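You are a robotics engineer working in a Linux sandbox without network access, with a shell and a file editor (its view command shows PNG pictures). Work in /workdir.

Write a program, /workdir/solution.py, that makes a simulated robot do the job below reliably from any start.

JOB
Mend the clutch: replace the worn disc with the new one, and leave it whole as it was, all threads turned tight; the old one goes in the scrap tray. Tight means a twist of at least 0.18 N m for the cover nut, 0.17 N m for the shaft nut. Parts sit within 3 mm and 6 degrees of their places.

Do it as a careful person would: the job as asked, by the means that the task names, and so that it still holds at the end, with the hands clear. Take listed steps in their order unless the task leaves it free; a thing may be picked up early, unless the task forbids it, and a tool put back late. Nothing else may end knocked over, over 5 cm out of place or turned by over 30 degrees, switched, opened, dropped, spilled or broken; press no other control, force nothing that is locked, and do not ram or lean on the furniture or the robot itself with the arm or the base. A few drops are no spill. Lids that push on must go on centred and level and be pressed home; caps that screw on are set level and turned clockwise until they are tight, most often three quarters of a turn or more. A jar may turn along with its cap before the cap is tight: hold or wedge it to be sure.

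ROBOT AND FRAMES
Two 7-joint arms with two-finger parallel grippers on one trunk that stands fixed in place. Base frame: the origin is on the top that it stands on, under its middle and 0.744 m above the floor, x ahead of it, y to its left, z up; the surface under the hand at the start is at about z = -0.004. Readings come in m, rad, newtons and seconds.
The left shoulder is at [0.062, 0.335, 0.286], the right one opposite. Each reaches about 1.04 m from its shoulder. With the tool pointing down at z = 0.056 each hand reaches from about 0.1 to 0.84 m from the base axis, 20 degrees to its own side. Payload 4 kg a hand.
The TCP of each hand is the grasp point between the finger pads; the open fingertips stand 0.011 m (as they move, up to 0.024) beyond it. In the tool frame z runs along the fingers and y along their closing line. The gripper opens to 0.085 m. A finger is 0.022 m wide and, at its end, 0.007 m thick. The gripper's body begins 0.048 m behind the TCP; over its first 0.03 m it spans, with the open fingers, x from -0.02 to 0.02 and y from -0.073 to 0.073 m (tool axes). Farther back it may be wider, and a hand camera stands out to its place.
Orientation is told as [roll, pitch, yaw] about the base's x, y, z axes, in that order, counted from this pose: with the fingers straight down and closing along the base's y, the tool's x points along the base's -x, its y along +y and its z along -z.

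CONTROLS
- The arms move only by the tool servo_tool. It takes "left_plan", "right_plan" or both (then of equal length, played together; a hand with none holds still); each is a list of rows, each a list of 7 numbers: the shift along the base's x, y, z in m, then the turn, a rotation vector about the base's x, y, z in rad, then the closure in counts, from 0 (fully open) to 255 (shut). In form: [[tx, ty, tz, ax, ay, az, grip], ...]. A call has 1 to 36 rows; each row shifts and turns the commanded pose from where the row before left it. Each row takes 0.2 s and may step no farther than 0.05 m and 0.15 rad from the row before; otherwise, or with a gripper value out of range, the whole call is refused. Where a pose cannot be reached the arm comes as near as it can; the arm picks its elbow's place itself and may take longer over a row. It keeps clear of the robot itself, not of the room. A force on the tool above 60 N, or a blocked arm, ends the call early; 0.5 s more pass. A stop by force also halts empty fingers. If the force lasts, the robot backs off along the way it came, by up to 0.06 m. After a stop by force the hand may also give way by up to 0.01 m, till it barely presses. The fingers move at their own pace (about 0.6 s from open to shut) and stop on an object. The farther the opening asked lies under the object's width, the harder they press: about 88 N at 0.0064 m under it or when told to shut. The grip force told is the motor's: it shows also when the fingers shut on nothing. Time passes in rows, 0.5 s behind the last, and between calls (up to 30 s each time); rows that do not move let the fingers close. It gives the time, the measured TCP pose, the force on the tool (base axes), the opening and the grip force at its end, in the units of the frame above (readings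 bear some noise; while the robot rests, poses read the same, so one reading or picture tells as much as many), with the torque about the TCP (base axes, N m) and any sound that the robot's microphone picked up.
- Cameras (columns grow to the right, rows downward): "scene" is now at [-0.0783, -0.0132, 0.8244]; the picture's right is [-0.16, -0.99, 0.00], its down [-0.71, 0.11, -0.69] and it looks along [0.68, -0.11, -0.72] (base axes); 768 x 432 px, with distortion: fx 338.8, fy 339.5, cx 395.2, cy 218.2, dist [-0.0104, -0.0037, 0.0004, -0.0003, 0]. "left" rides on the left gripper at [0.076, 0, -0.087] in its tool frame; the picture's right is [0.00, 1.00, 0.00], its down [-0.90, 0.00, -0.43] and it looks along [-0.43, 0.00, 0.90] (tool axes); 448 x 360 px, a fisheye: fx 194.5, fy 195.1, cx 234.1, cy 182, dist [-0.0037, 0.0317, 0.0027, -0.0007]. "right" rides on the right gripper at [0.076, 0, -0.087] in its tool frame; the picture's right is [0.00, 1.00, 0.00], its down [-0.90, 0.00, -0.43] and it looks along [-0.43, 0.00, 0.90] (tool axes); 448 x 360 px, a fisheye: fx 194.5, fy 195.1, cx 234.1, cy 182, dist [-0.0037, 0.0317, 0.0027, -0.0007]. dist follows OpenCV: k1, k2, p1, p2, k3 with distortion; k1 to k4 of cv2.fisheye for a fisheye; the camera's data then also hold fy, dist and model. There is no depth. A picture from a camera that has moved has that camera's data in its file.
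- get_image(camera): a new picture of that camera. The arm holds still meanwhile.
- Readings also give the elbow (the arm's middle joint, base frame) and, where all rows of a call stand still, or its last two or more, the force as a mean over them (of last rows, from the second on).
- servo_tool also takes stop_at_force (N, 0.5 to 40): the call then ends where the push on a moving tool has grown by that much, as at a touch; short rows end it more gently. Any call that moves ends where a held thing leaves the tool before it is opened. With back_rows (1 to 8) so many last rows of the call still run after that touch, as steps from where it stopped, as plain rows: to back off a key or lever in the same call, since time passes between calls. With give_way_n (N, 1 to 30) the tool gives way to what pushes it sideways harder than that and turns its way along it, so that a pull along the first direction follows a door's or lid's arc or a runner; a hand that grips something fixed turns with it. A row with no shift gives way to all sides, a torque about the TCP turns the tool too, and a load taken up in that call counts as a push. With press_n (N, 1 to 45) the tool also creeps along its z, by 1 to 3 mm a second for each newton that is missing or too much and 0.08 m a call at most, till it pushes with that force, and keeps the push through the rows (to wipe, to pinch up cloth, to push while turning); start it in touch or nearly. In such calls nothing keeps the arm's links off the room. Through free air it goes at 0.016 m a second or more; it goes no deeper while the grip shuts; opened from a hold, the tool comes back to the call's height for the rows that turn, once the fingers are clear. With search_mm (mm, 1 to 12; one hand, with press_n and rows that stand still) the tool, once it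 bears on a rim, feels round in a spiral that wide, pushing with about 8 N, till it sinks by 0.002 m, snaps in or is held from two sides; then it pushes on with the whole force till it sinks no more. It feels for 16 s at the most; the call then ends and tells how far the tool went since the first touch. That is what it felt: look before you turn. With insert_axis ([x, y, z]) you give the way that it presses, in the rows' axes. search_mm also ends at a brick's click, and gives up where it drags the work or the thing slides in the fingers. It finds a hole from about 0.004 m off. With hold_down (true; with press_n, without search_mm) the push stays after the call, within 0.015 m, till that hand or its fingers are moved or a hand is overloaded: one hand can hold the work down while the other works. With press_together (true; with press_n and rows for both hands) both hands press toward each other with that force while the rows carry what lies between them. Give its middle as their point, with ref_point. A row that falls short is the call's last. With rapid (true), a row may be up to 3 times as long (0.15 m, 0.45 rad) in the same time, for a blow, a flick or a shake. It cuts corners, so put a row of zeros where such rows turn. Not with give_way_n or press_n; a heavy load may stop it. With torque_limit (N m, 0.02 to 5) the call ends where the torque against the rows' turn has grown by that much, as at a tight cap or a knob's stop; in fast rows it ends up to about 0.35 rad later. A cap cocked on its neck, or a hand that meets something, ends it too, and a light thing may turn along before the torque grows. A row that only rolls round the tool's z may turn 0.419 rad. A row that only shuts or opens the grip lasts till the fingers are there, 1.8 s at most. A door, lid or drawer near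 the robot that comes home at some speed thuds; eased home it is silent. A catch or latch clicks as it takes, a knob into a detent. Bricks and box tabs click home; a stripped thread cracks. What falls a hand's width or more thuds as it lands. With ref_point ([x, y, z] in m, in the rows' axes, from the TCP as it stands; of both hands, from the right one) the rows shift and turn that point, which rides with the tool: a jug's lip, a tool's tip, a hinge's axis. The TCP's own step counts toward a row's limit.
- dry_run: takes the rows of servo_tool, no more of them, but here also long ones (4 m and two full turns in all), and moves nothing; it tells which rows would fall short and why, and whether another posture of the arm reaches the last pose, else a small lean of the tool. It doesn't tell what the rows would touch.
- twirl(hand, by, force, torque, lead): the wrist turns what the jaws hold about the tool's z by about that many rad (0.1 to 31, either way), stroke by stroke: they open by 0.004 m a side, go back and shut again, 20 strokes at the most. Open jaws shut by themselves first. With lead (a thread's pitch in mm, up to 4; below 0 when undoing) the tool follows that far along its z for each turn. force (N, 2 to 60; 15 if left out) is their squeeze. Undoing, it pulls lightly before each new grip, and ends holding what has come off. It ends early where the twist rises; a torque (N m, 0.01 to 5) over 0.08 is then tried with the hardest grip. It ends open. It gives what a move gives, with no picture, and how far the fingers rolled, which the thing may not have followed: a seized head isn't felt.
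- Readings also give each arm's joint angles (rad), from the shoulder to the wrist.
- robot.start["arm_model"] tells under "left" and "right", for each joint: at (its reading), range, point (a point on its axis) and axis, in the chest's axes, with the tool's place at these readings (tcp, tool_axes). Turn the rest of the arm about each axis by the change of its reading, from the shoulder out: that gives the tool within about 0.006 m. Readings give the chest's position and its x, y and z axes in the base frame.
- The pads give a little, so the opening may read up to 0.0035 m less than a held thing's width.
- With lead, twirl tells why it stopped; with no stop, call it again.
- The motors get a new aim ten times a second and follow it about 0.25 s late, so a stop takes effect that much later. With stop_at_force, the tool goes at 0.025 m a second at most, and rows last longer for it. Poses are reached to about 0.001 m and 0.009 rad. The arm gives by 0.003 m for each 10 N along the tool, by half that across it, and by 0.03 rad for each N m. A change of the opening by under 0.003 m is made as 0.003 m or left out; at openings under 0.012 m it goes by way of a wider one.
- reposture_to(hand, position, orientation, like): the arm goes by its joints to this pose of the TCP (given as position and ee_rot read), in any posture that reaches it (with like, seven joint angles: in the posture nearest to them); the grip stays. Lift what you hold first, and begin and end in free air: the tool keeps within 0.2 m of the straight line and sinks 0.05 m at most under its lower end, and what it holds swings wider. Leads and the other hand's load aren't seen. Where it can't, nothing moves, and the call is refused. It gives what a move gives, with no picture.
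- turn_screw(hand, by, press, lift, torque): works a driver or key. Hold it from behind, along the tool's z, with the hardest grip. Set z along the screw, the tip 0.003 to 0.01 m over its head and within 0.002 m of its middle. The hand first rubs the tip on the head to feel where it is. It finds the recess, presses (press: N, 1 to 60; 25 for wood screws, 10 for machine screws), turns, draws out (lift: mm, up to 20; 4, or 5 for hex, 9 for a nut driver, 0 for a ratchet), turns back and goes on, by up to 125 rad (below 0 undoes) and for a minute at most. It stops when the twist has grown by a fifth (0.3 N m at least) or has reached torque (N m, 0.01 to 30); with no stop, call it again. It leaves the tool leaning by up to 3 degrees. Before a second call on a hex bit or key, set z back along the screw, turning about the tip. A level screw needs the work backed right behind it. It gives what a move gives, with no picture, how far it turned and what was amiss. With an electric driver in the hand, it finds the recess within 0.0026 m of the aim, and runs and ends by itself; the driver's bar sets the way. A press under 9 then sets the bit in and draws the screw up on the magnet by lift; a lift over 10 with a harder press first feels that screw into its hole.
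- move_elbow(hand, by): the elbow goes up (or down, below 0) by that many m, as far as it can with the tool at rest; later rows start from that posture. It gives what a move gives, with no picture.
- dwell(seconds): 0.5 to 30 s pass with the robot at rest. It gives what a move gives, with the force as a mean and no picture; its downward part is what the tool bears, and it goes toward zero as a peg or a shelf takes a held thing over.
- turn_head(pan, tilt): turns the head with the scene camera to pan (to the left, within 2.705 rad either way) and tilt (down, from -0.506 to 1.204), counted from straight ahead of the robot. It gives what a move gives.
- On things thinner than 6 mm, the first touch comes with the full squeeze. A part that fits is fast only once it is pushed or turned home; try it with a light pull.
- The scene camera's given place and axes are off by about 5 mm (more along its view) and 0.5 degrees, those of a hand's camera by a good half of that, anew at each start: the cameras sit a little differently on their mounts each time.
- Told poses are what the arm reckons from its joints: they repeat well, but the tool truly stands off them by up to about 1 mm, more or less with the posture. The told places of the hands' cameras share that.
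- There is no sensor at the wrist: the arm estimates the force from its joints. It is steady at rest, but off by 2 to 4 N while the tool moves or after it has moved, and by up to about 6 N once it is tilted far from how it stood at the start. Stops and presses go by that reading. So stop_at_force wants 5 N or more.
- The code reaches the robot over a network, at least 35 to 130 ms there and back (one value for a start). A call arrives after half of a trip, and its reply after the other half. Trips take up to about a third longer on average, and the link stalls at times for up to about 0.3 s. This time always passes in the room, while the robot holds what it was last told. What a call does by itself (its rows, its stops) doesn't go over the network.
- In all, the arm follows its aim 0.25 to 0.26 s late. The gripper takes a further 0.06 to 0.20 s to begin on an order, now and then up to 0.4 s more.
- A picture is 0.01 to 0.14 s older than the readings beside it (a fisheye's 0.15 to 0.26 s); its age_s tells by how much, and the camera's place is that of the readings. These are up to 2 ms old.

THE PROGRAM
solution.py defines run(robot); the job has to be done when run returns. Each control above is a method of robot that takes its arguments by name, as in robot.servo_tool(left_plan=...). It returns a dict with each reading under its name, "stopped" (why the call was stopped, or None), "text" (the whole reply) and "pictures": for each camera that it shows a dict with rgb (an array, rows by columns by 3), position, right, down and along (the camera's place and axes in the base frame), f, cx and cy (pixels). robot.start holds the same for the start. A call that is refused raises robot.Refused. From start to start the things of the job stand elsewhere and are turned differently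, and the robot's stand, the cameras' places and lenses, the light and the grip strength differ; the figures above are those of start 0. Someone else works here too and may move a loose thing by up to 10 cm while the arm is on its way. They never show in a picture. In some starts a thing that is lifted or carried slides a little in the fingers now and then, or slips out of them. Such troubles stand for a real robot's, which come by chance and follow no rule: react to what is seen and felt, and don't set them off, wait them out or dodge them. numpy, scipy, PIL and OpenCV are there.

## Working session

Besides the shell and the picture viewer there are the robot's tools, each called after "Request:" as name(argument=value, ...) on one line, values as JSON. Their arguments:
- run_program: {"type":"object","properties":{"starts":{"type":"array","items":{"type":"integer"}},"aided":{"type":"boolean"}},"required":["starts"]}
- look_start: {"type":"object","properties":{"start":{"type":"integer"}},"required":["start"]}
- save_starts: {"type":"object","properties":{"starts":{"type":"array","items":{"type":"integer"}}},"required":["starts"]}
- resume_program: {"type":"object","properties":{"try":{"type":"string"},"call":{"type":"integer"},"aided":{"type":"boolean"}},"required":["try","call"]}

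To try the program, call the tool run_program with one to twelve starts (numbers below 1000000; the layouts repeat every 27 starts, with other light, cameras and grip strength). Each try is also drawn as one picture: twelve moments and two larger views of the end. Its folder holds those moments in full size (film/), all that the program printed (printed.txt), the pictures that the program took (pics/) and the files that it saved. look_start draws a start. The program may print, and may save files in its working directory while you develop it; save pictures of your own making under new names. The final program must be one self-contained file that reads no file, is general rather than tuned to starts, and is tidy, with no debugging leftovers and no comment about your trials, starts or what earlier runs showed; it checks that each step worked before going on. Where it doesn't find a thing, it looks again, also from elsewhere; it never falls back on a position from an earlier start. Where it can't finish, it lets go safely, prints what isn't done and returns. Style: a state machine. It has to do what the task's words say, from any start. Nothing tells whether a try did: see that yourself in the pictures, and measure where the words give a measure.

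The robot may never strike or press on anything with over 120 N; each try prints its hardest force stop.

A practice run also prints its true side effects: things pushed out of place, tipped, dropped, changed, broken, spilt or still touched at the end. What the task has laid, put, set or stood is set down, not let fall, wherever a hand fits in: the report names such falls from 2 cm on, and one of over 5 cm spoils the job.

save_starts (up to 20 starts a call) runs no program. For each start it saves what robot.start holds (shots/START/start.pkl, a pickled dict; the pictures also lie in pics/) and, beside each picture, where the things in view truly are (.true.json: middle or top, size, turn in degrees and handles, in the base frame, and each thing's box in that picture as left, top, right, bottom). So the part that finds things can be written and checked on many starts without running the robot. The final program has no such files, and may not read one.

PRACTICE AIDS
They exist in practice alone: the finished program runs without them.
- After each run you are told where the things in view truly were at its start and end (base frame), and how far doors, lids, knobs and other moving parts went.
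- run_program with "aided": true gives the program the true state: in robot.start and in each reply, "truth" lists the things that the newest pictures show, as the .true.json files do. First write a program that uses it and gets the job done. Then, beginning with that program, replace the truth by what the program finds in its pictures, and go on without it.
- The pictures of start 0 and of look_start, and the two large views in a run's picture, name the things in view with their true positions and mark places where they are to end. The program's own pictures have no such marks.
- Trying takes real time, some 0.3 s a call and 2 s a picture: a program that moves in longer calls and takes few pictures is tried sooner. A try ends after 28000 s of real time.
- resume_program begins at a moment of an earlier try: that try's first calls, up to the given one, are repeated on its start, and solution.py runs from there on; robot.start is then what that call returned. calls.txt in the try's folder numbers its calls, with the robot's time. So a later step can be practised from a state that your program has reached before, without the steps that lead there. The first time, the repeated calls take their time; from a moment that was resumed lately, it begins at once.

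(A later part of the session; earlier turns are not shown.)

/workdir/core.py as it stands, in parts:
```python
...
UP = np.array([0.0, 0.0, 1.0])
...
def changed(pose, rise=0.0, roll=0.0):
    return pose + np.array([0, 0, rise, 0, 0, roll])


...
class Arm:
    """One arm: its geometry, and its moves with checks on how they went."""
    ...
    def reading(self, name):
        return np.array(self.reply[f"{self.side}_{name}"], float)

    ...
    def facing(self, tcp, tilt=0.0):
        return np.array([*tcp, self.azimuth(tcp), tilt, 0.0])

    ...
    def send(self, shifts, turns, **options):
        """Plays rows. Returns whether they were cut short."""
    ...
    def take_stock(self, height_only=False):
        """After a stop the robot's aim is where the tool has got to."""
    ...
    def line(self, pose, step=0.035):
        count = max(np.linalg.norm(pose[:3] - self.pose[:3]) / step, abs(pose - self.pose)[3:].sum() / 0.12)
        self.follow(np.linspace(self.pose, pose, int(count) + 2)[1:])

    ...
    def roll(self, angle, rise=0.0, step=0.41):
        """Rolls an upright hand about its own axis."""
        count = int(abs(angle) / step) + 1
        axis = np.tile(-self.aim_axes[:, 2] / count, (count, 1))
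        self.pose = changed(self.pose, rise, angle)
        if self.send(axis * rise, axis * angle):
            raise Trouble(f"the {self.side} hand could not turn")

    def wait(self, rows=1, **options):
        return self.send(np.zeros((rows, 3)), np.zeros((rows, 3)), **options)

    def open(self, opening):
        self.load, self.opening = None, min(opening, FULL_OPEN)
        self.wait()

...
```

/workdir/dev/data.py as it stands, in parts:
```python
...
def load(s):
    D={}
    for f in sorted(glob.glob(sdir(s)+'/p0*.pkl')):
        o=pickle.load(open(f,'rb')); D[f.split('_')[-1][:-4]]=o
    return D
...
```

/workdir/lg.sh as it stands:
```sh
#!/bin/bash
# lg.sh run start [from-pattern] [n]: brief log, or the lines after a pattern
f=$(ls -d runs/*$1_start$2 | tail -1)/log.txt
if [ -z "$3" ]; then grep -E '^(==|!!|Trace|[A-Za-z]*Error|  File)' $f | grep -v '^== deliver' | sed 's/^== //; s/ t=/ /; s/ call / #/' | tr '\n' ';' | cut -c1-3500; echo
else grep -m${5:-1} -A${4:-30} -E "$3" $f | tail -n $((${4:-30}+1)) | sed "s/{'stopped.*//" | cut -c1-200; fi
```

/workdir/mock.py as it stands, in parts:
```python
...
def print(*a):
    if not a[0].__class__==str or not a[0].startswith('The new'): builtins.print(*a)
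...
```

Request:
run_program(starts=[29,30,32,39,40,42,43,45,48,52,28,37], aided=true)

```text
start 29: the program ran to its end; ended at 1362 s after 824 calls; force stops 0; side effects: none; picture: runs/017_start29/film.png
truly, at the start (base frame, m): new disc middle [0.969, 0.155, 0.004], turned -82.0 degrees; clutch cover middle [0.658, -0.284, 0.062], turned 85.0 degrees; belt pulley middle [0.658, -0.284, 0.105], turned 85.0 degrees; cover nut middle [0.651, -0.359, 0.056], turned 143.0 degrees; cover nut middle [0.664, -0.209, 0.056], turned -32.0 degrees; shaft nut middle [0.658, -0.284, 0.122], turned -128.0 degrees; leaflet middle [0.456, -0.336, 0.123], turned 82.0 degrees; leaflet middle [0.547, 0.096, 0.123], turned -95.0 degrees; felt washer middle [0.318, 0.177, 0.013], turned -95.0 degrees; tension nut middle [0.278, -0.268, 0.009], turned -95.0 degrees; tension nut middle [0.273, -0.328, 0.009], turned -95.0 degrees; tension nut middle [0.283, -0.208, 0.009], turned -95.0 degrees; tension disc middle [0.255, 0.182, 0.013], turned -95.0 degrees; felt washer middle [0.323, 0.24, 0.013], turned -95.0 degrees; beehive spring middle [0.218, -0.263, 0.01], turned -95.0 degrees; tension disc middle [0.26, 0.245, 0.013], turned -95.0 degrees
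truly, at the end (base frame, m): new disc middle [0.658, -0.285, 0.038], turned -162.0 degrees; clutch cover middle [0.658, -0.285, 0.062], turned 85.0 degrees; belt pulley middle [0.657, -0.284, 0.105], turned 85.0 degrees; cover nut middle [0.651, -0.359, 0.055], turned -84.0 degrees; cover nut middle [0.664, -0.209, 0.055], turned -49.0 degrees; shaft nut middle [0.658, -0.284, 0.122], turned 13.0 degrees; worn disc middle [0.781, 0.069, 0.008], turned 124.0 degrees; scrap tray top [0.781, 0.068, -0.003], turned 36.0 degrees; leaflet middle [0.355, -0.771, 0.123], turned -95.0 degrees; waistband patch middle [0.199, -0.613, 0.012], turned -95.0 degrees; pocket sample middle [0.107, -0.606, 0.012], turned -95.0 degrees; trims board middle [0.129, -0.823, 0.013], turned -95.0 degrees
the spring has slid in the fingers: taking it anew
the spring has slid in the fingers: taking it anew
The new disc is in, the nuts are tight and the worn disc lies in the scrap tray.

start 30: the program ran to its end; ended at 1358 s after 742 calls; force stops 0; side effects: none; picture: runs/017_start30/film.png
truly, at the start (base frame, m): clutch cover middle [0.676, -0.276, 0.063], turned 85.0 degrees; belt pulley middle [0.676, -0.276, 0.107], turned 85.0 degrees; cover nut middle [0.669, -0.351, 0.056], turned 85.0 degrees; cover nut middle [0.682, -0.201, 0.056], turned 85.0 degrees; shaft nut middle [0.676, -0.276, 0.125], turned -84.0 degrees; scrap tray top [0.789, -0.079, -0.002], turned 134.0 degrees; leaflet middle [0.566, 0.105, 0.133], turned -95.0 degrees; leaflet middle [0.457, -0.327, 0.133], turned 85.0 degrees; tension nut middle [0.298, -0.201, 0.01], turned -95.0 degrees; tension nut middle [0.293, -0.258, 0.01], turned -95.0 degrees; tension nut middle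 [0.288, -0.316, 0.01], turned -95.0 degrees; eyelet bar middle [0.337, -0.006, 0.004], turned -95.0 degrees; felt washer middle [0.336, 0.188, 0.014], turned -95.0 degrees; beehive spring middle [0.241, -0.196, 0.011], turned -95.0 degrees; beehive spring middle [0.236, -0.253, 0.011], turned -95.0 degrees; beehive spring middle [0.231, -0.311, 0.011], turned -95.0 degrees
truly, at the end (base frame, m): new disc middle [0.676, -0.276, 0.038], turned 10.0 degrees; clutch cover middle [0.676, -0.276, 0.063], turned 85.0 degrees; spacer collar middle [0.855, -0.236, 0.0], turned 86.0 degrees; belt pulley middle [0.856, -0.316, 0.003], turned 81.0 degrees; cover nut middle [0.669, -0.351, 0.056], turned 70.0 degrees; cover nut middle [0.675, -0.556, 0.004], turned -163.0 degrees; worn disc middle [0.786, -0.082, 0.008], turned 114.0 degrees; scrap tray top [0.789, -0.079, -0.002], turned 134.0 degrees; leaflet middle [0.372, -0.762, 0.133], turned -95.0 degrees; waistband patch middle [0.214, -0.61, 0.013], turned -95.0 degrees; trims board middle [0.146, -0.813, 0.012], turned -95.0 degrees; pocket sample middle [0.125, -0.603, 0.012], turned -95.0 degrees
tighten cover nut: it does not get tight
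take_off cover nut: the fingers did not find it
take_off cover nut: the fingers did not find it
take_off cover nut: the fingers did not find it
take_off cover nut: the fingers did not find it
take_off cover nut: the fingers did not find it
take_off cover nut: the fingers did not find it
take_off cover nut: the fingers did not find it
take_off cover nut: the fingers did not find it
Not done: cover nut is not fitted; cover nut is not fitted; spacer is not fitted; pulley is not fitted; shaft nut is not fitted; worn disc is not scrapped

start 32: the program ran to its end; ended at 1411 s after 775 calls; force stops 0; side effects: none; picture: runs/017_start32/film.png
truly, at the start (base frame, m): new disc middle [0.925, 0.193, 0.001], turned -47.0 degrees; clutch cover middle [0.677, -0.226, 0.061], turned 92.0 degrees; belt pulley middle [0.677, -0.226, 0.105], turned 92.0 degrees; cover nut middle [0.679, -0.303, 0.055], turned -143.0 degrees; cover nut middle [0.675, -0.149, 0.055], turned -162.0 degrees; shaft nut middle [0.677, -0.226, 0.122], turned 92.0 degrees; scrap tray top [0.902, -0.092, -0.006], turned 125.0 degrees; leaflet middle [0.525, 0.14, 0.129], turned -88.0 degrees; leaflet middle [0.465, -0.302, 0.129], turned 92.0 degrees; felt washer middle [0.281, 0.201, 0.008], turned -88.0 degrees; felt washer middle [0.279, 0.258, 0.008], turned -88.0 degrees; eyelet bar middle [0.31, 0.003, 0.0], turned -88.0 degrees; tension disc middle [0.224, 0.2, 0.008], turned -88.0 degrees; tension nut middle [0.295, -0.252, 0.006], turned -88.0 degrees; tension nut middle [0.293, -0.195, 0.006], turned -88.0 degrees; tension nut middle [0.296, -0.309, 0.006], turned -88.0 degrees
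truly, at the end (base frame, m): new disc middle [0.677, -0.226, 0.035], turned -143.0 degrees; clutch cover middle [0.677, -0.226, 0.061], turned 92.0 degrees; belt pulley middle [0.676, -0.226, 0.105], turned 92.0 degrees; cover nut middle [0.679, -0.303, 0.053], turned 74.0 degrees; cover nut middle [0.675, -0.149, 0.053], turned 49.0 degrees; shaft nut middle [0.677, -0.226, 0.122], turned 140.0 degrees; worn disc middle [0.903, -0.098, 0.005], turned 82.0 degrees; scrap tray top [0.902, -0.092, -0.006], turned 125.0 degrees; leaflet middle [0.383, 0.616, 0.129], turned 92.0 degrees; leaflet middle [0.431, -0.743, 0.129], turned -88.0 degrees; pocket sample middle [0.166, -0.615, 0.009], turned -88.0 degrees; waistband patch middle [0.258, -0.612, 0.009], turned -88.0 degrees; trims board middle [0.212, -0.82, 0.009], turned -88.0 degrees
The new disc is in, the nuts are tight and the worn disc lies in the scrap tray.

start 39: the program ran to its end; ended at 1597 s after 859 calls; force stops 0; side effects: none; picture: runs/017_start39/film.png
truly, at the start (base frame, m): new disc middle [0.823, 0.218, 0.003], turned -56.0 degrees; clutch cover middle [0.676, -0.249, 0.06], turned 87.0 degrees; belt pulley middle [0.676, -0.249, 0.103], turned 87.0 degrees; cover nut middle [0.672, -0.323, 0.053], turned 87.0 degrees; cover nut middle [0.681, -0.175, 0.053], turned 87.0 degrees; shaft nut middle [0.676, -0.249, 0.12], turned 7.0 degrees; scrap tray top [0.811, -0.012, -0.004], turned 173.0 degrees; leaflet middle [0.557, 0.129, 0.125], turned -93.0 degrees; felt washer middle [0.324, 0.207, 0.012], turned -93.0 degrees; leaflet middle [0.384, -0.742, 0.125], turned -93.0 degrees; felt washer middle [0.328, 0.268, 0.012], turned -93.0 degrees;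 tension disc middle [0.263, 0.211, 0.012], turned -93.0 degrees; eyelet bar middle [0.331, 0.013, 0.002], turned -93.0 degrees; waistband patch middle [0.229, -0.596, 0.012], turned -93.0 degrees; tension disc middle [0.267, 0.272, 0.012], turned -93.0 degrees; felt washer middle [0.331, 0.329, 0.012], turned -93.0 degrees
truly, at the end (base frame, m): new disc middle [0.677, -0.249, 0.036], turned -93.0 degrees; clutch cover middle [0.677, -0.249, 0.06], turned 86.0 degrees; belt pulley middle [0.676, -0.249, 0.103], turned 87.0 degrees; cover nut middle [0.672, -0.323, 0.053], turned -98.0 degrees; cover nut middle [0.681, -0.175, 0.053], turned -101.0 degrees; shaft nut middle [0.676, -0.249, 0.119], turned 55.0 degrees; worn disc middle [0.81, -0.009, 0.006], turned 117.0 degrees; scrap tray top [0.811, -0.012, -0.004], turned 173.0 degrees; leaflet middle [0.384, -0.742, 0.125], turned -93.0 degrees; waistband patch middle [0.229, -0.596, 0.012], turned -93.0 degrees; trims board middle [0.16, -0.799, 0.012], turned -93.0 degrees; pocket sample middle [0.129, -0.59, 0.012], turned -93.0 degrees; leaflet middle [0.459, 0.616, 0.125], turned 87.0 degrees
The new disc is in, the nuts are tight and the worn disc lies in the scrap tray.

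start 40: the program ran to its end; ended at 1435 s after 793 calls; force stops 0; side effects: none; picture: runs/017_start40/film.png
truly, at the start (base frame, m): clutch cover middle [0.653, -0.276, 0.062], turned 88.0 degrees; belt pulley middle [0.653, -0.276, 0.105], turned 88.0 degrees; cover nut middle [0.65, -0.352, 0.055], turned 88.0 degrees; cover nut middle [0.657, -0.201, 0.055], turned 88.0 degrees; shaft nut middle [0.653, -0.276, 0.122], turned 88.0 degrees; leaflet middle [0.437, -0.337, 0.132], turned 88.0 degrees; leaflet middle [0.528, 0.099, 0.132], turned -92.0 degrees; tension nut middle [0.27, -0.334, 0.01], turned -92.0 degrees; tension nut middle [0.273, -0.275, 0.01], turned -92.0 degrees; tension nut middle [0.275, -0.215, 0.01], turned -92.0 degrees; beehive spring middle [0.21, -0.332, 0.011], turned -92.0 degrees; beehive spring middle [0.213, -0.272, 0.011], turned -92.0 degrees; spring board middle [0.213, -0.272, -0.002], turned -92.0 degrees; beehive spring middle [0.216, -0.213, 0.011], turned -92.0 degrees; felt washer middle [0.295, 0.172, 0.013], turned -92.0 degrees; eyelet bar middle [0.304, -0.021, 0.003], turned -92.0 degrees
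truly, at the end (base frame, m): new disc middle [0.654, -0.277, 0.037], turned 172.0 degrees; clutch cover middle [0.654, -0.277, 0.062], turned 87.0 degrees; belt pulley middle [0.654, -0.276, 0.105], turned 87.0 degrees; cover nut middle [0.65, -0.352, 0.055], turned -110.0 degrees; cover nut middle [0.657, -0.201, 0.055], turned -122.0 degrees; shaft nut middle [0.653, -0.276, 0.122], turned 174.0 degrees; worn disc middle [0.787, -0.097, 0.008], turned 100.0 degrees; leaflet middle [0.37, -0.775, 0.132], turned -92.0 degrees; waistband patch middle [0.21, -0.623, 0.014], turned -92.0 degrees; leaflet middle [0.422, 0.584, 0.132], turned 88.0 degrees; trims board middle [0.146, -0.835, 0.011], turned -92.0 degrees; zip sample middle [0.161, -0.541, 0.015], turned -92.0 degrees
The new disc is in, the nuts are tight and the worn disc lies in the scrap tray.

start 42: the program ran to its end; ended at 1365 s after 762 calls; force stops 0; side effects: none; picture: runs/017_start42/film.png
truly, at the start (base frame, m): new disc middle [0.947, 0.156, 0.009], turned -50.0 degrees; clutch cover middle [0.666, -0.281, 0.071], turned 84.0 degrees; belt pulley middle [0.666, -0.281, 0.117], turned 84.0 degrees; cover nut middle [0.658, -0.361, 0.064], turned 84.0 degrees; cover nut middle [0.674, -0.202, 0.064], turned -45.0 degrees; shaft nut middle [0.666, -0.281, 0.136], turned 156.0 degrees; scrap tray top [0.879, -0.061, 0.003], turned 20.0 degrees; leaflet middle [0.446, -0.33, 0.133], turned 84.0 degrees; leaflet middle [0.561, 0.101, 0.133], turned -96.0 degrees; tension nut middle [0.282, -0.258, 0.014], turned -96.0 degrees; tension nut middle [0.288, -0.203, 0.014], turned -96.0 degrees; felt washer middle [0.334, 0.185, 0.019], turned -96.0 degrees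; tension nut middle [0.277, -0.314, 0.014], turned -96.0 degrees; tension disc middle [0.27, 0.191, 0.018], turned -96.0 degrees; eyelet bar middle [0.331, -0.007, 0.007], turned -96.0 degrees; felt washer middle [0.34, 0.248, 0.019], turned -96.0 degrees
truly, at the end (base frame, m): new disc middle [0.666, -0.281, 0.045], turned -142.0 degrees; clutch cover middle [0.666, -0.281, 0.071], turned 84.0 degrees; belt pulley middle [0.666, -0.281, 0.117], turned 84.0 degrees; cover nut middle [0.658, -0.361, 0.064], turned 134.0 degrees; cover nut middle [0.674, -0.202, 0.064], turned 21.0 degrees; shaft nut middle [0.666, -0.281, 0.135], turned -80.0 degrees; worn disc middle [0.883, -0.059, 0.014], turned 98.0 degrees; scrap tray top [0.879, -0.061, 0.003], turned 20.0 degrees; leaflet middle [0.355, -0.763, 0.133], turned -96.0 degrees; waistband patch middle [0.203, -0.611, 0.017], turned -96.0 degrees; trims board middle [0.129, -0.811, 0.017], turned -96.0 degrees; pocket sample middle [0.108, -0.601, 0.017], turned -96.0 degrees
the spring has slid in the fingers: taking it anew
The new disc is in, the nuts are tight and the worn disc lies in the scrap tray.

start 43: the program ran to its end; ended at 3153 s after 1818 calls; force stops 0; side effects: none; picture: runs/017_start43/film.png
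truly, at the start (base frame, m): new disc middle [0.767, -0.022, 0.01], turned 85.0 degrees; clutch cover middle [0.671, -0.244, 0.071], turned 87.0 degrees; belt pulley middle [0.671, -0.244, 0.116], turned 87.0 degrees; cover nut middle [0.667, -0.322, 0.064], turned -109.0 degrees; cover nut middle [0.675, -0.165, 0.064], turned 87.0 degrees; shaft nut middle [0.671, -0.244, 0.134], turned 87.0 degrees; leaflet middle [0.454, -0.303, 0.134], turned 87.0 degrees; leaflet middle [0.549, 0.133, 0.134], turned -93.0 degrees; tension nut middle [0.29, -0.301, 0.016], turned -93.0 degrees; tension nut middle [0.293, -0.239, 0.016], turned -93.0 degrees; tension nut middle [0.296, -0.177, 0.016], turned -93.0 degrees; beehive spring middle [0.228, -0.298, 0.018], turned -93.0 degrees; beehive spring middle [0.231, -0.236, 0.018], turned -93.0 degrees; beehive spring middle [0.234, -0.174, 0.018], turned -93.0 degrees; spring board middle [0.231, -0.236, 0.004], turned -93.0 degrees; seat bush middle [0.166, -0.295, 0.013], turned -93.0 degrees
truly, at the end (base frame, m): clutch cover middle [0.672, -0.244, 0.071], turned 87.0 degrees; belt pulley middle [0.672, -0.244, 0.116], turned 87.0 degrees; cover nut middle [0.667, -0.322, 0.064], turned -22.0 degrees; cover nut middle [0.675, -0.165, 0.064], turned -103.0 degrees; shaft nut middle [0.671, -0.244, 0.134], turned -114.0 degrees; worn disc middle [0.851, 0.133, 0.014], turned 154.0 degrees; scrap tray top [0.852, 0.132, 0.003], turned 87.0 degrees; leaflet middle [0.384, -0.74, 0.134], turned -93.0 degrees; waistband patch middle [0.223, -0.59, 0.019], turned -93.0 degrees; trims board middle [0.16, -0.798, 0.017], turned -93.0 degrees; thread reel middle [0.794, 0.591, 0.008], turned 87.0 degrees; pocket sample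 middle [0.131, -0.585, 0.018], turned -93.0 degrees; leaflet middle [0.447, 0.619, 0.134], turned 87.0 degrees
finish worn disc: the left arm could not go on
measure worn disc: row 1 steps farther than a row can; nothing moved
pick_up new disc: it is not where it was
pick_up worn disc: it is not where it was
search worn disc: it is nowhere to be seen
search worn disc: it is nowhere to be seen
search worn disc: it is nowhere to be seen
search worn disc: it is nowhere to be seen
search worn disc: it is nowhere to be seen
search worn disc: it is nowhere to be seen
search worn disc: it is nowhere to be seen
search worn disc: it is nowhere to be seen
Not done: worn disc is not scrapped

start 45: the program ran to its end; ended at 1428 s after 839 calls; force stops 0; side effects: none; picture: runs/017_start45/film.png
truly, at the start (base frame, m): new disc middle [0.8, 0.158, 0.011], turned 167.0 degrees; clutch cover middle [0.681, -0.309, 0.072], turned 95.0 degrees; belt pulley middle [0.681, -0.309, 0.117], turned 95.0 degrees; cover nut middle [0.688, -0.387, 0.065], turned 117.0 degrees; cover nut middle [0.675, -0.23, 0.065], turned -61.0 degrees; shaft nut middle [0.681, -0.309, 0.134], turned 95.0 degrees; scrap tray top [0.753, -0.113, 0.004], turned -23.0 degrees; leaflet middle [0.455, -0.408, 0.129], turned 96.0 degrees; leaflet middle [0.509, 0.048, 0.129], turned -85.0 degrees; tension nut middle [0.295, -0.3, 0.016], turned -85.0 degrees; tension nut middle [0.3, -0.356, 0.016], turned -85.0 degrees; beehive spring middle [0.239, -0.305, 0.018], turned -85.0 degrees; tension nut middle [0.305, -0.412, 0.016], turned -85.0 degrees; beehive spring middle [0.244, -0.361, 0.018], turned -85.0 degrees; spring board middle [0.244, -0.361, 0.004], turned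 -85.0 degrees; beehive spring middle [0.249, -0.417, 0.018], turned -85.0 degrees
truly, at the end (base frame, m): new disc middle [0.682, -0.308, 0.046], turned 132.0 degrees; clutch cover middle [0.682, -0.309, 0.072], turned 95.0 degrees; belt pulley middle [0.681, -0.309, 0.117], turned 94.0 degrees; cover nut middle [0.688, -0.387, 0.064], turned 26.0 degrees; cover nut middle [0.675, -0.23, 0.064], turned 175.0 degrees; worn disc middle [0.795, -0.107, 0.015], turned 101.0 degrees; scrap tray top [0.791, -0.114, 0.004], turned -38.0 degrees; pocket sample middle [0.191, -0.717, 0.019], turned -85.0 degrees; waistband patch middle [0.285, -0.709, 0.019], turned -85.0 degrees; zip sample middle [0.227, -0.634, 0.021], turned -85.0 degrees; leaflet middle [0.273, 0.951, 0.129], turned -85.0 degrees; sample rest middle [0.229, -0.653, 0.009], turned -85.0 degrees; leaflet middle [0.342, 0.516, 0.129], turned 95.0 degrees; button fly sample middle [0.222, -0.572, 0.019], turned -85.0 degrees; leaflet middle [0.464, -0.839, 0.129], turned -85.0 degrees
the spring has slid in the fingers: taking it anew
fit shaft nut: it slipped out of the fingers
pick_up shaft nut: the fingers did not find it
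pick_up shaft nut: the hand met something on the way down
pick_up shaft nut: the hand met something on the way down
pick_up shaft nut: the fingers did not find it
pick_up shaft nut: the fingers did not find it
pick_up shaft nut: the hand met something on the way down
pick_up shaft nut: the fingers did not find it
pick_up shaft nut: the right arm could not go on
Not done: shaft nut is not fitted; worn disc is not scrapped

start 48: the program ran to its end; ended at 1522 s after 1002 calls; force stops 0; side effects: none; picture: runs/017_start48/film.png
truly, at the start (base frame, m): new disc middle [0.194, 0.151, 0.009], turned 49.0 degrees; clutch cover middle [0.313, 0.399, 0.067], turned -94.0 degrees; belt pulley middle [0.313, 0.399, 0.11], turned -94.0 degrees; cover nut middle [0.318, 0.473, 0.06], turned -94.0 degrees; cover nut middle [0.308, 0.324, 0.06], turned -94.0 degrees; shaft nut middle [0.313, 0.399, 0.126], turned -94.0 degrees; scrap tray top [0.161, -0.076, 0.003], turned -31.0 degrees; leaflet middle [0.428, 0.02, 0.135], turned 86.0 degrees; leaflet middle [0.531, 0.454, 0.135], turned -94.0 degrees; square mast middle [0.346, 0.877, 0.105], turned -94.0 degrees; scrap tray middle [0.161, -0.076, 0.01], turned -31.0 degrees; leaflet middle [0.609, 0.889, 0.135], turned 86.0 degrees; overlock cone middle [0.233, 0.835, 0.046], turned -94.0 degrees; mast block middle [0.346, 0.877, 0.012], turned -94.0 degrees; felt washer middle [0.665, -0.066, 0.017], turned 86.0 degrees; eyelet bar middle [0.655, 0.134, 0.008], turned 86.0 degrees
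truly, at the end (base frame, m): clutch cover middle [0.313, 0.399, 0.067], turned -94.0 degrees; spacer collar middle [0.299, 0.695, 0.005], turned -124.0 degrees; belt pulley middle [0.373, 0.719, 0.007], turned -132.0 degrees; cover nut middle [0.318, 0.473, 0.06], turned -40.0 degrees; cover nut middle [0.308, 0.324, 0.06], turned -7.0 degrees; shaft nut middle [0.153, 0.618, 0.006], turned 127.0 degrees; worn disc middle [0.162, -0.078, 0.013], turned -125.0 degrees; scrap tray top [0.162, -0.077, 0.003], turned -31.0 degrees; square mast middle [0.346, 0.877, 0.105], turned -94.0 degrees; overlock cone middle [0.233, 0.835, 0.046], turned -94.0 degrees; overlock cone middle [0.143, 0.841, 0.046], turned -94.0 degrees; overlock cone middle [0.239, 0.925, 0.046], turned -94.0 degrees; overlock cone middle [0.15, 0.931, 0.046], turned -94.0 degrees
the spring has slid in the fingers: taking it anew
pick_up spacer: the fingers did not find it
pick_up spacer: the fingers did not find it
pick_up spacer: the fingers did not find it
pick_up spacer: the fingers did not find it
pick_up spacer: the fingers did not find it
pick_up spacer: the fingers did not find it
pick_up spacer: the fingers did not find it
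pick_up spacer: the fingers did not find it
pick_up spacer: the fingers did not find it
Not done: spacer is not fitted; pulley is not fitted; shaft nut is not fitted; worn disc is not scrapped

start 52: the program ran to its end; ended at 1471 s after 848 calls; force stops 0; side effects: none; picture: runs/017_start52/film.png
truly, at the start (base frame, m): new disc middle [0.197, -0.173, 0.011], turned -34.0 degrees; clutch cover middle [0.262, 0.259, 0.072], turned -84.0 degrees; belt pulley middle [0.262, 0.259, 0.117], turned -84.0 degrees; cover nut middle [0.255, 0.338, 0.065], turned -84.0 degrees; cover nut middle [0.27, 0.181, 0.065], turned -84.0 degrees; shaft nut middle [0.262, 0.259, 0.137], turned 83.0 degrees; scrap tray top [0.175, 0.076, 0.004], turned -161.0 degrees; leaflet middle [0.44, -0.095, 0.136], turned 96.0 degrees; leaflet middle [0.472, 0.793, 0.136], turned 96.0 degrees; square mast middle [0.215, 0.737, 0.115], turned -84.0 degrees; scrap tray middle [0.175, 0.076, 0.011], turned -161.0 degrees; leaflet middle [0.468, 0.35, 0.136], turned -84.0 degrees; waistband patch middle [0.652, 0.666, 0.019], turned 96.0 degrees; mast block middle [0.215, 0.737, 0.014], turned -84.0 degrees; eyelet bar middle [0.645, 0.056, 0.01], turned 96.0 degrees; overlock cone middle [0.11, 0.676, 0.046], turned -84.0 degrees
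truly, at the end (base frame, m): new disc middle [0.263, 0.26, 0.046], turned 112.0 degrees; clutch cover middle [0.263, 0.26, 0.072], turned -84.0 degrees; spacer collar middle [0.844, -0.42, 0.006], turned -162.0 degrees; belt pulley middle [0.863, -0.34, 0.009], turned -156.0 degrees; cover nut middle [0.202, -0.06, 0.01], turned 95.0 degrees; cover nut middle [0.27, 0.181, 0.065], turned -152.0 degrees; shaft nut middle [0.122, -0.081, 0.008], turned -36.0 degrees; worn disc middle [0.177, 0.079, 0.015], turned -80.0 degrees; scrap tray top [0.175, 0.076, 0.004], turned -161.0 degrees; square mast middle [0.215, 0.737, 0.115], turned -84.0 degrees; leaflet middle [0.615, -0.56, 0.136], turned -84.0 degrees; overlock cone middle [0.11, 0.676, 0.046], turned -84.0 degrees; overlock cone middle [0.101, 0.766, 0.046], turned -84.0 degrees; mast block middle [0.215, 0.737, 0.014], turned -84.0 degrees; felt washer middle [0.695, -0.256, 0.019], turned 96.0 degrees; overlock cone middle [0.021, 0.667, 0.046], turned -84.0 degrees
measure: nothing is felt where it should be
pick_up new disc: the right arm could not go on
tighten cover nut: it does not get tight
take_off cover nut: the fingers did not find it
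take_off cover nut: the fingers did not find it
take_off cover nut: the fingers did not find it
take_off cover nut: the fingers did not find it
take_off cover nut: the fingers did not find it
take_off cover nut: the fingers did not find it
take_off cover nut: the fingers did not find it
take_off cover nut: the fingers did not find it
Not done: cover nut is not fitted; cover nut is not fitted; spacer is not fitted; pulley is not fitted; shaft nut is not fitted; worn disc is not scrapped
give_up cover nut: the right arm could not go on

start 28: the program ran to its end; ended at 1262 s after 697 calls; force stops 0; side effects: none; picture: runs/017_start28/film.png
truly, at the start (base frame, m): new disc middle [0.744, 0.169, 0.002], turned -175.0 degrees; clutch cover middle [0.703, -0.328, 0.06], turned 95.0 degrees; belt pulley middle [0.703, -0.328, 0.103], turned 95.0 degrees; cover nut middle [0.71, -0.402, 0.053], turned 95.0 degrees; cover nut middle [0.696, -0.254, 0.055], turned -33.0 degrees; shaft nut middle [0.703, -0.328, 0.12], turned 95.0 degrees; scrap tray top [0.827, -0.071, -0.004], turned 144.0 degrees; leaflet middle [0.527, 0.027, 0.131], turned -85.0 degrees; leaflet middle [0.497, -0.418, 0.131], turned 95.0 degrees; tension nut middle [0.324, -0.316, 0.009], turned -85.0 degrees; tension nut middle [0.33, -0.379, 0.009], turned -85.0 degrees; beehive spring middle [0.261, -0.322, 0.01], turned -85.0 degrees; beehive spring middle [0.267, -0.385, 0.01], turned -85.0 degrees; tension nut middle [0.336, -0.442, 0.009], turned -85.0 degrees; spring board middle [0.267, -0.385, -0.003], turned -85.0 degrees; seat bush middle [0.198, -0.328, 0.006], turned -85.0 degrees
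truly, at the end (base frame, m): clutch cover middle [0.703, -0.328, 0.06], turned 95.0 degrees; belt pulley middle [0.704, -0.328, 0.103], turned 96.0 degrees; cover nut middle [0.71, -0.402, 0.053], turned 95.0 degrees; cover nut middle [0.696, -0.254, 0.053], turned 13.0 degrees; shaft nut middle [0.703, -0.328, 0.12], turned -69.0 degrees; worn disc middle [0.833, -0.078, 0.006], turned 98.0 degrees; scrap tray top [0.827, -0.071, -0.004], turned 144.0 degrees; leaflet middle [0.28, 0.927, 0.131], turned -85.0 degrees; pocket sample middle [0.214, -0.741, 0.013], turned -85.0 degrees; zip sample middle [0.253, -0.659, 0.014], turned -85.0 degrees; waistband patch middle [0.315, -0.731, 0.013], turned -85.0 degrees; sample rest middle [0.255, -0.678, 0.001], turned -85.0 degrees; button fly sample middle [0.247, -0.599, 0.013], turned -85.0 degrees; leaflet middle [0.355, 0.492, 0.131], turned 95.0 degrees
The new disc is in, the nuts are tight and the worn disc lies in the scrap tray.

start 37: the program ran to its end; ended at 1385 s after 802 calls; force stops 0; side effects: none; picture: runs/017_start37/film.png
truly, at the start (base frame, m): new disc middle [0.922, -0.156, 0.007], turned 69.0 degrees; clutch cover middle [0.692, -0.326, 0.065], turned 95.0 degrees; belt pulley middle [0.692, -0.326, 0.107], turned 95.0 degrees; cover nut middle [0.698, -0.399, 0.059], turned -120.0 degrees; cover nut middle [0.685, -0.252, 0.058], turned 95.0 degrees; shaft nut middle [0.692, -0.326, 0.125], turned -19.0 degrees; leaflet middle [0.519, 0.031, 0.135], turned -85.0 degrees; zip sample middle [0.238, -0.652, 0.018], turned -85.0 degrees; button fly sample middle [0.233, -0.591, 0.016], turned -85.0 degrees; felt washer middle [0.277, 0.074, 0.017],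 turned -85.0 degrees; waistband patch middle [0.293, -0.727, 0.016], turned -85.0 degrees; sample rest middle [0.24, -0.671, 0.006], turned -85.0 degrees; pocket sample middle [0.205, -0.734, 0.016], turned -85.0 degrees; felt washer middle [0.272, 0.135, 0.017], turned -85.0 degrees; eyelet bar middle [0.312, -0.117, 0.007], turned -85.0 degrees; felt washer middle [0.267, 0.196, 0.017], turned -85.0 degrees
truly, at the end (base frame, m): new disc middle [0.692, -0.325, 0.041], turned 59.0 degrees; clutch cover middle [0.692, -0.326, 0.065], turned 95.0 degrees; spacer collar middle [0.852, -0.425, 0.003], turned 86.0 degrees; belt pulley middle [0.852, -0.245, 0.006], turned 101.0 degrees; cover nut middle [0.698, -0.399, 0.058], turned 21.0 degrees; cover nut middle [0.732, -0.146, 0.007], turned -119.0 degrees; shaft nut middle [0.712, -0.627, 0.005], turned 148.0 degrees; worn disc middle [0.782, 0.238, 0.012], turned 104.0 degrees; scrap tray top [0.779, 0.233, 0.002], turned 95.0 degrees; leaflet middle [0.28, 0.934, 0.135], turned -85.0 degrees; pocket sample middle [0.205, -0.734, 0.016], turned -85.0 degrees; zip sample middle [0.238, -0.652, 0.018], turned -85.0 degrees; waistband patch middle [0.293, -0.727, 0.016], turned -85.0 degrees; sample rest middle [0.24, -0.671, 0.006], turned -85.0 degrees; button fly sample middle [0.233, -0.591, 0.016], turned -85.0 degrees; leaflet middle [0.351, 0.498, 0.135], turned 95.0 degrees
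scrap worn disc: the left arm could not go on
recover worn disc: the left arm could not go on
park new disc: the right arm could not go on
recover new disc: the right arm could not go on
park new disc: the right arm could not go on
recover new disc: the right arm could not go on
park new disc: the right arm could not go on
park new disc: the right arm could not go on
recover new disc: the right arm could not go on
tighten cover nut: it does not get tight
take_off cover nut: the fingers did not find it
take_off cover nut: the fingers did not find it
take_off cover nut: the fingers did not find it
take_off cover nut: the fingers did not find it
take_off cover nut: the fingers did not find it
take_off cover nut: the fingers did not find it
take_off cover nut: the fingers did not find it
take_off cover nut: the fingers did not find it
Not done: cover nut is not fitted; cover nut is not fitted; spacer is not fitted; pulley is not fitted; shaft nut is not fitted; worn disc is not scrapped
```

```bash
cd /workdir; ls runs | grep 017 | tr '\n' ' '; for s in 30 52 37 29 32 39 40 42 28 45 48; do echo -n "--- $s"; awk '/^== tighten/{printf "\n%s: ", $3} /\.\. stroke/{printf "%d ", $3*100} /feel_height/{printf "h%s", $3}' runs/017_start$s/log.txt; echo; done; bash lg.sh 017 30 '^== fit cover nut' 34
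```

```text
017_start28 017_start29 017_start30 017_start32 017_start37 017_start39 017_start40 017_start42 017_start43 017_start45 017_start48 017_start52 --- 30h[-3.6]
cover: 0 -1 -4 28 -14 3 20 11 -4 8 24 20 16 27 5 22 27 25 31 -8 23 25 4 8 18 9 5 3 6 
--- 52h[-2.0]
cover: -1 -2 -2 6 -6 4 -6 6 -11 5 -22 16 2 0 16 5 20 15 8 9 9 15 6 4 15 6 12 4 10 
--- 37h[-2.1]
cover: -3 -2 -4 -3 -2 -1 3 6 7 16 12 19 2 15 6 35 5 15 13 10 8 
--- 29h[-0.4]
cover: -8 -4 -6 -9 11 22 30 36 38 32 h[0.3]
cover: -12 -7 1 0 28 16 19 43 18 19 31 23 23 h[0.2]
shaft: 3 -8 2 0 6 43 27 26 45 40 h[0.4]
--- 32h[-1.1]
cover: 5 -4 1 1 -8 41 8 20 42 48 h[0.2]
cover: 0 -4 -6 -7 -1 35 34 46 27 h[0.1]
shaft: 3 0 -7 0 9 4 51 59 60 79 h[0.4]
--- 39h[-2.5]
cover: 3 0 -5 10 -6 8 7 21 16 19 31 18 28 28 30 21 h[0.5]
cover: -9 -2 -4 5 -19 17 15 19 14 26 19 24 21 24 25 22 26 21 36 h[0.7]
shaft: -9 2 11 -1 1 0 16 27 21 34 38 22 35 32 25 h[0.5]
--- 40h[-1.9]
cover: -11 -16 -4 -4 -4 13 46 50 30 63 h[0.6]
cover: 1 3 10 -4 3 -1 57 42 28 60 h[0.5]
shaft: -1 1 -9 0 3 4 66 51 51 90 h[0.5]
--- 42h[-1.5]
cover: 11 -4 0 -7 64 20 85 81 h[0.6]
cover: -1 1 -2 -3 51 83 72 128 h[0.6]
shaft: 1 0 -1 -2 5 -10 88 82 80 154 h[0.7]
--- 28h[-1.2]
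cover: -1 8 -3 -4 55 35 47 57 h[0.2]
cover: -11 -16 -9 7 35 41 49 65 h[0.3]
shaft: -12 17 -7 -2 -4 49 91 83 95 h[0.4]
--- 45h[-1.4]
cover: -9 -1 3 18 -1 0 27 27 32 47 h[0.7]
cover: 9 6 -4 0 -7 27 37 43 44 h[0.6]
--- 48h[-1.1]
cover: -1 -5 -1 2 -3 2 2 -6 8 -3 0 -1 -7 23 21 31 42 32 h[0.8]
cover: -2 -3 4 7 -3 -4 3 -12 -10 -3 2 -5 -5 11 33 21 28 28 39 28 28 35 43 h[0.8]
== fit cover nut t=872 call 492
#493 r z127.9 > [614.5 -455.6 177.0] F0,-0,0 Tz0.05 w24.5 g39 T[616 -456 141] y-71 t0
#494 r [53.8 104.2 0.3] r-0.68 > [668.2 -351.7 177.8] F1,-1,-1 Tz-0.07 w24.5 g39 T[669 -352 142] y-110 t0
#495 r > [668.1 -351.8 177.8] F1,-1,-1 Tz-0.08 w24.5 g39
#496 pic 41 right
  .. seen_in_hand [-0.9 0.1 35.0] offset [0.2 -0.1 35.0]
#497 r z-80.6 > [667.6 -351.6 97.3] F1,-0,-2 Tz-0.01 w24.5 g38 T[668 -352 62] y-110 t0
#498 r z-22.0 stop_a=7.0> [668.4 -351.2 87.7] F1,-1,0 Tz0.16 w24.5 g39 T[669 -351 52] y-110 t0 stopped in row 4: TOUCH
  .. roll_range [-2.9  2.9]
#499 r z1.0 > [668.4 -351.3 87.7] F1,1,-2 Tz0.16 w24.5 g39
#500 r r2.90 > [667.8 -351.4 89.1] F-0,3,1 Tz-0.27 w24.5 g36 T[669 -351 52] y-108 t0
#501 r z-7.5 stop_a=7.0> [667.8 -351.4 89.1] F-0,3,0 Tz-0.18 w24.5 g36 stopped in row 2: TOUCH
#502 r z-1.5 > [667.8 -351.4 89.1] F-1,3,4 Tz-0.19 w24.5 g36
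#503 r z-0.9 r-5.80 > [667.7 -351.0 87.8] F-1,4,3 Tz0.03 w24.5 g36 T[669 -351 51] y-81 t0
#504 r z4.1 > [667.7 -351.0 87.8] F2,4,-3 Tz0.02 w24.5 g36
#505 r z-4.1 > [667.7 -351.0 87.8] F-1,4,3 Tz-0.01 w24.5 g37
== tighten cover nut t=895 call 505
  .. roll_range [-2.9  2.9]
#506 r > [667.6 -351.1 87.7] F0,1,-0 Tz-0.01 w33.1 g0
#507 r r5.80 > [667.7 -351.1 85.8] F-0,-2,-1 Tz0.06 w33.1 g0
#508 r z-4.0 > [667.8 -351.2 81.7] F-1,-0,2 Tz0.22 w33.1 g0
#509 r > [667.9 -351.2 82.1] F-1,-1,2 Tz0.23 w24.5 g24
#510 r z-0.9 r-5.80 > [667.8 -350.9 80.5] F-1,-2,0 Tz-0.08 w24.5 g23 T[669 -351 50] y-52 t0
#511 r > [667.8 -350.9 80.6] F-0,-1,-0 Tz-0.08 w33.8 g0
  .. stroke 0.00
#512 r r5.80 > [668.0 -351.4 80.0] F1,-1,-1 Tz0.12 w33.8 g0
#513 r z1.4 > [668.0 -351.1 81.1] F1,-1,-1 Tz0.02 w33.8 g0
#514 r > [668.0 -351.2 82.0] F-0,-1,-1 Tz0.00 w24.5 g26
#515 r z-0.9 r-5.80 > [667.9 -351.1 80.6] F-0,-1,1 Tz-0.04 w24.1 g25 T[669 -351 49] y-23 t0
#516 r > [668.6 -352.2 80.2] F0,-2,0 Tz-0.03 w33.8 g0
  .. stroke -0.01
#517 r r5.80 > [668.3 -352.1 80.6] F-2,-1,-1 Tz-0.02 w33.8 g0
#518 r z1.7 > [669.5 -351.9 82.4] F-1,1,-0 Tz-0.15 w33.8 g0
#519 r > [668.2 -351.4 82.0] F-1,1,1 Tz-0.05 w24.5 g27
#520 r z-0.9 r-5.80 > [668.2 -351.0 81.1] F-0,1,0 Tz-0.10 w24.5 g27 T[669 -351 49] y4 t0
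```

```bash
cd /workdir && cat > tw.py <<'E'
"""strokes of tighten: turn, how far the nut followed, grip, twist"""
import pickle,numpy as np,sys,glob,re
for f in sorted(sum([glob.glob(f'runs/{a}*/rec.pkl') for a in sys.argv[1:] if a!='v'],[])):
    st,rec=pickle.load(open(f,'rb'))
    states=[(int(m[2]),m[1]) for m in re.finditer(r'^== (.*) t=\d+ call (\d+)',open(f[:-7]+'log.txt').read(),re.M)]
    R={}
    for i,(n,k,o) in enumerate(rec[:-1]):
        c,S=[s for s in states if s[0]<=i][-1]
        if n!='servo_tool' or not S.startswith('tighten'): continue
        h='left' if 'left_plan' in k else 'right'; r=np.array(k[h+'_plan'])[:,5].sum()
        if r>-.2 or o[h+'_finger_force']<5 or not o.get('truth'): continue
        y=[min([t for t in x['truth'] if t['name']==S[8:]],key=lambda t:np.hypot(*(np.array(t['centre'])-o[h+'_position'])[:2]))['yaw'] for x in(rec[i-1][2],rec[i+1][2])]
        d=(y[0]-y[1]+10)%360-10
        R.setdefault((c,S[8:13]),[]).append((-np.degrees(r),d,o[h+'_finger_force'],o[h+'_torque'][2]-rec[i+1][2][h+'_torque'][2]))
    out=[]
    for (c,S),x in R.items():
        x=np.array(x); slip=x[x[:,1]<x[:,0]-20]; free=x[x[:,1]>=x[:,0]-20]
        if 'v' in sys.argv: print(' '.join('%d/%d g%d %d|'%(b,a,g,100*t) for a,b,g,t in x))
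        top=slip[slip[:,2]>.88*slip[:,2].max()] if len(slip) else x[:0]
        out.append('%s %.1f turns, %d slips, g%.0f tw %.2f(n%d)'%(S,x[:,1].sum()/360,len(slip),top[:,2].mean(),top[:,3].mean(),len(top)) if len(top) else S+' NO SLIP')
    print(f.split('/')[1],'; '.join(out))
E
python3 tw.py 017; python3 tw.py 017_start52 017_start37 017_start39 v
```

```text
017_start28 cover 4.6 turns, 3 slips, g55 tw 0.58(n1); cover 4.6 turns, 3 slips, g55 tw 0.65(n1); shaft 4.2 turns, 4 slips, g56 tw 0.95(n1)
017_start29 cover 4.4 turns, 6 slips, g47 tw 0.35(n2); cover 4.5 turns, 8 slips, g48 tw 0.26(n6); shaft 5.2 turns, 5 slips, g47 tw 0.42(n2)
017_start30 cover 5.6 turns, 23 slips, g39 tw 0.20(n9)
017_start32 cover 5.1 turns, 5 slips, g51 tw 0.45(n2); cover 5.1 turns, 4 slips, g52 tw 0.27(n1); shaft 6.3 turns, 4 slips, g49 tw 0.79(n1)
017_start37 cover 6.2 turns, 15 slips, g33 tw 0.13(n1)
017_start39 cover 5.1 turns, 11 slips, g37 tw 0.26(n6); cover 5.1 turns, 14 slips, g40 tw 0.24(n9); shaft 6.4 turns, 8 slips, g37 tw 0.31(n6)
017_start40 cover 6.1 turns, 4 slips, g46 tw 0.63(n1); cover 6.1 turns, 4 slips, g44 tw 0.60(n1); shaft 6.2 turns, 4 slips, g46 tw 0.90(n1)
017_start42 cover 4.5 turns, 4 slips, g65 tw 0.81(n1); cover 4.5 turns, 3 slips, g39 tw 0.69(n3); shaft 6.3 turns, 4 slips, g67 tw 1.54(n1)
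017_start43 cover 6.4 turns, 4 slips, g36 tw 0.72(n1); cover 6.6 turns, 4 slips, g37 tw 0.55(n1); shaft 6.2 turns, 4 slips, g38 tw 0.82(n1); cover 6.4 turns, 4 slips, g38 tw 0.74(n1); cover 6.6 turns, 4 slips, g38 tw 0.69(n1); shaft 6.2 turns, 4 slips, g36 tw 0.95(n1)
017_start45 cover 5.0 turns, 4 slips, g41 tw 0.47(n1); cover 5.0 turns, 4 slips, g41 tw 0.44(n1)
017_start48 cover 5.5 turns, 5 slips, g33 tw 0.37(n2); cover 5.6 turns, 10 slips, g37 tw 0.34(n6)
017_start52 cover 6.3 turns, 19 slips, g24 tw 0.08(n19)
333/332 g20 -3| 332/332 g20 -2| 332/332 g20 -4| 332/332 g20 -3| 331/332 g20 -2| 333/332 g19 -1| 235/332 g20 3| 1/332 g20 6| 2/332 g20 7| 1/332 g23 15| 1/45 g20 12| 1/332 g19 19| 0/45 g20 1| 2/332 g23 15| 0/45 g20 6| 2/332 g22 35| 0/45 g20 5| 0/45 g21 15| 1/45 g32 13| 2/332 g23 10| 1/332 g22 8|
017_start37 cover 6.2 turns, 15 slips, g33 tw 0.13(n1)
332/332 g29 3| 333/332 g30 0| 333/332 g30 -4| 332/332 g30 9| 332/332 g30 -6| 176/332 g30 8| 2/332 g30 6| 2/332 g29 21| 1/45 g29 16| 0/45 g29 19| 1/45 g36 31| 1/45 g37 18| 1/45 g37 28| 1/45 g37 28| 1/45 g38 30| 1/45 g37 21|
332/332 g29 -9| 332/332 g24 -2| 331/332 g29 -4| 332/332 g30 5| 333/332 g30 -19| 180/332 g28 17| 1/45 g30 15| 1/45 g30 19| 2/45 g38 14| 1/45 g38 26| 1/45 g38 19| 0/45 g37 24| 1/45 g39 21| 1/45 g39 24| 1/45 g43 25| 1/45 g39 22| 1/45 g40 26| 1/45 g39 21| 1/45 g39 36|
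331/332 g24 -8| 332/332 g24 1| 332/332 g30 10| 333/332 g24 -1| 332/332 g29 1| 332/332 g24 0| 313/332 g32 16| 0/45 g29 27| 0/45 g30 21| 0/45 g37 34| 0/45 g37 38| 0/45 g36 22| 0/45 g37 35| 0/45 g37 32| 0/45 g36 25|
017_start39 cover 5.1 turns, 11 slips, g37 tw 0.26(n6); cover 5.1 turns, 14 slips, g40 tw 0.24(n9); shaft 6.4 turns, 8 slips, g37 tw 0.31(n6)
219/218 g23 -1| 218/218 g23 -2| 218/218 g23 -2| 219/218 g23 6| 218/218 g23 -6| 217/218 g24 3| 218/218 g23 -6| 219/218 g22 6| 218/218 g23 -11| 219/218 g23 5| 57/218 g23 -22| 2/218 g24 16| 0/45 g23 1| 1/218 g24 0| 1/218 g24 16| 0/45 g24 5| 1/218 g23 20| 0/45 g23 15| 1/45 g24 8| 1/218 g23 9| 0/218 g22 9| 1/218 g24 15| 0/45 g24 6| 1/218 g23 4| 1/218 g24 15| 0/45 g23 6| 0/218 g22 12| 1/218 g24 3| 1/218 g23 10|
017_start52 cover 6.3 turns, 19 slips, g24 tw 0.08(n19)
```

```bash
cd /workdir && grep -B3 -A1 'stroke 0.20' runs/017_start52/log.txt | head -5 | cut -c1-140; grep -A1 '^== tighten' runs/017_start52/log.txt; cat > dev/exp1.py <<'E'

def run(robot):
    arm = Arm(robot, 'right'); arm.pose = arm.facing(arm.tcp); arm.take_stock(); arm.opening = 0.0346
    W = 0.0256; base = arm.pose.copy(); print('pose', base.round(3), arm.reading('joint angles').round(2))
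    base[5] = 0.6; base[2] += 0.0003
    def prep(sq, dz=0.0):
        arm.open(W + 0.009); arm.line(changed(base, dz)); arm.opening = max(W - sq, 0); arm.wait()
    def series(tag, sq, turn, step, dz=0.0, n=6):
        T = []
        for _ in range(n):
            prep(sq, dz); b = arm.reading('torque')[2]
            arm.roll(-turn, 0, step); a = arm.reading('torque')[2]; g = arm.reading('finger_force'); w = arm.reading('opening')
            arm.wait(rows=5); a2 = arm.reading('torque')[2]
            arm.open(W + 0.009); c = arm.reading('torque')[2]; T.append((a - c, a2 - c, a - b))
        print(tag, 'g%.0f w%.1f' % (g, 1000 * w), 'twist, later, vs before', np.mean(T, 0).round(2), np.std(T, 0).round(2))
    series('firm', .005, .8, .1); series('12', .012, .8, .1); series('shut', 1, .8, .1); series('slow', 1, .2, .02); series('fast', 1, .8, .41)
    series('deep', 1, .8, .1, -.002); series('shallow', 1, .8, .1, .003)
    for tag, sq in (('open', -.009), ('firm', .005), ('shut', 1)):
        out = []
        for lim in (.1, .2, .3, .4, .55, .7):
            k = 0
            for _ in range(3):
                prep(sq); arm.pose[5] -= .8
                arm.send(np.zeros((8, 3)), np.tile(-.1 * UP, (8, 1)), torque_limit=lim); k += bool(arm.reply['stopped'])
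            out.append('%.2f:%d' % (lim, k))
            if not k: break
        print(tag, out)
    for tq in (.2, .3, .5):
        prep(-.009)
        r = arm.reply = robot.twirl(hand='right', by=2, force=30, torque=tq, lead=1); arm.take_stock()
        print(tq, r['stopped'], [l for l in r['text'].split('\n') if not l.startswith(('left', 'right', 'chest', 'head', 'time'))][:3])
E
cat core.py dev/exp1.py > solution.py
```

```text
#679 r > [270.7 181.0 90.0] F-1,-1,1 Tz-0.03 w25.5 g24
#680 r z-0.6 r-3.81 > [270.8 181.1 89.7] F0,-2,0 Tz0.05 w25.5 g24 T[270 181 54] y-145 t0
#681 r > [270.9 181.1 89.6] F1,-1,-0 Tz-0.15 w35.3 g0
  .. stroke 0.20
#682 r r2.50 > [270.6 181.0 89.6] F-1,-3,3 Tz-0.08 w35.3 g0
== tighten cover nut t=1025 call 595
  .. roll_range [-0.9  2.9]
```

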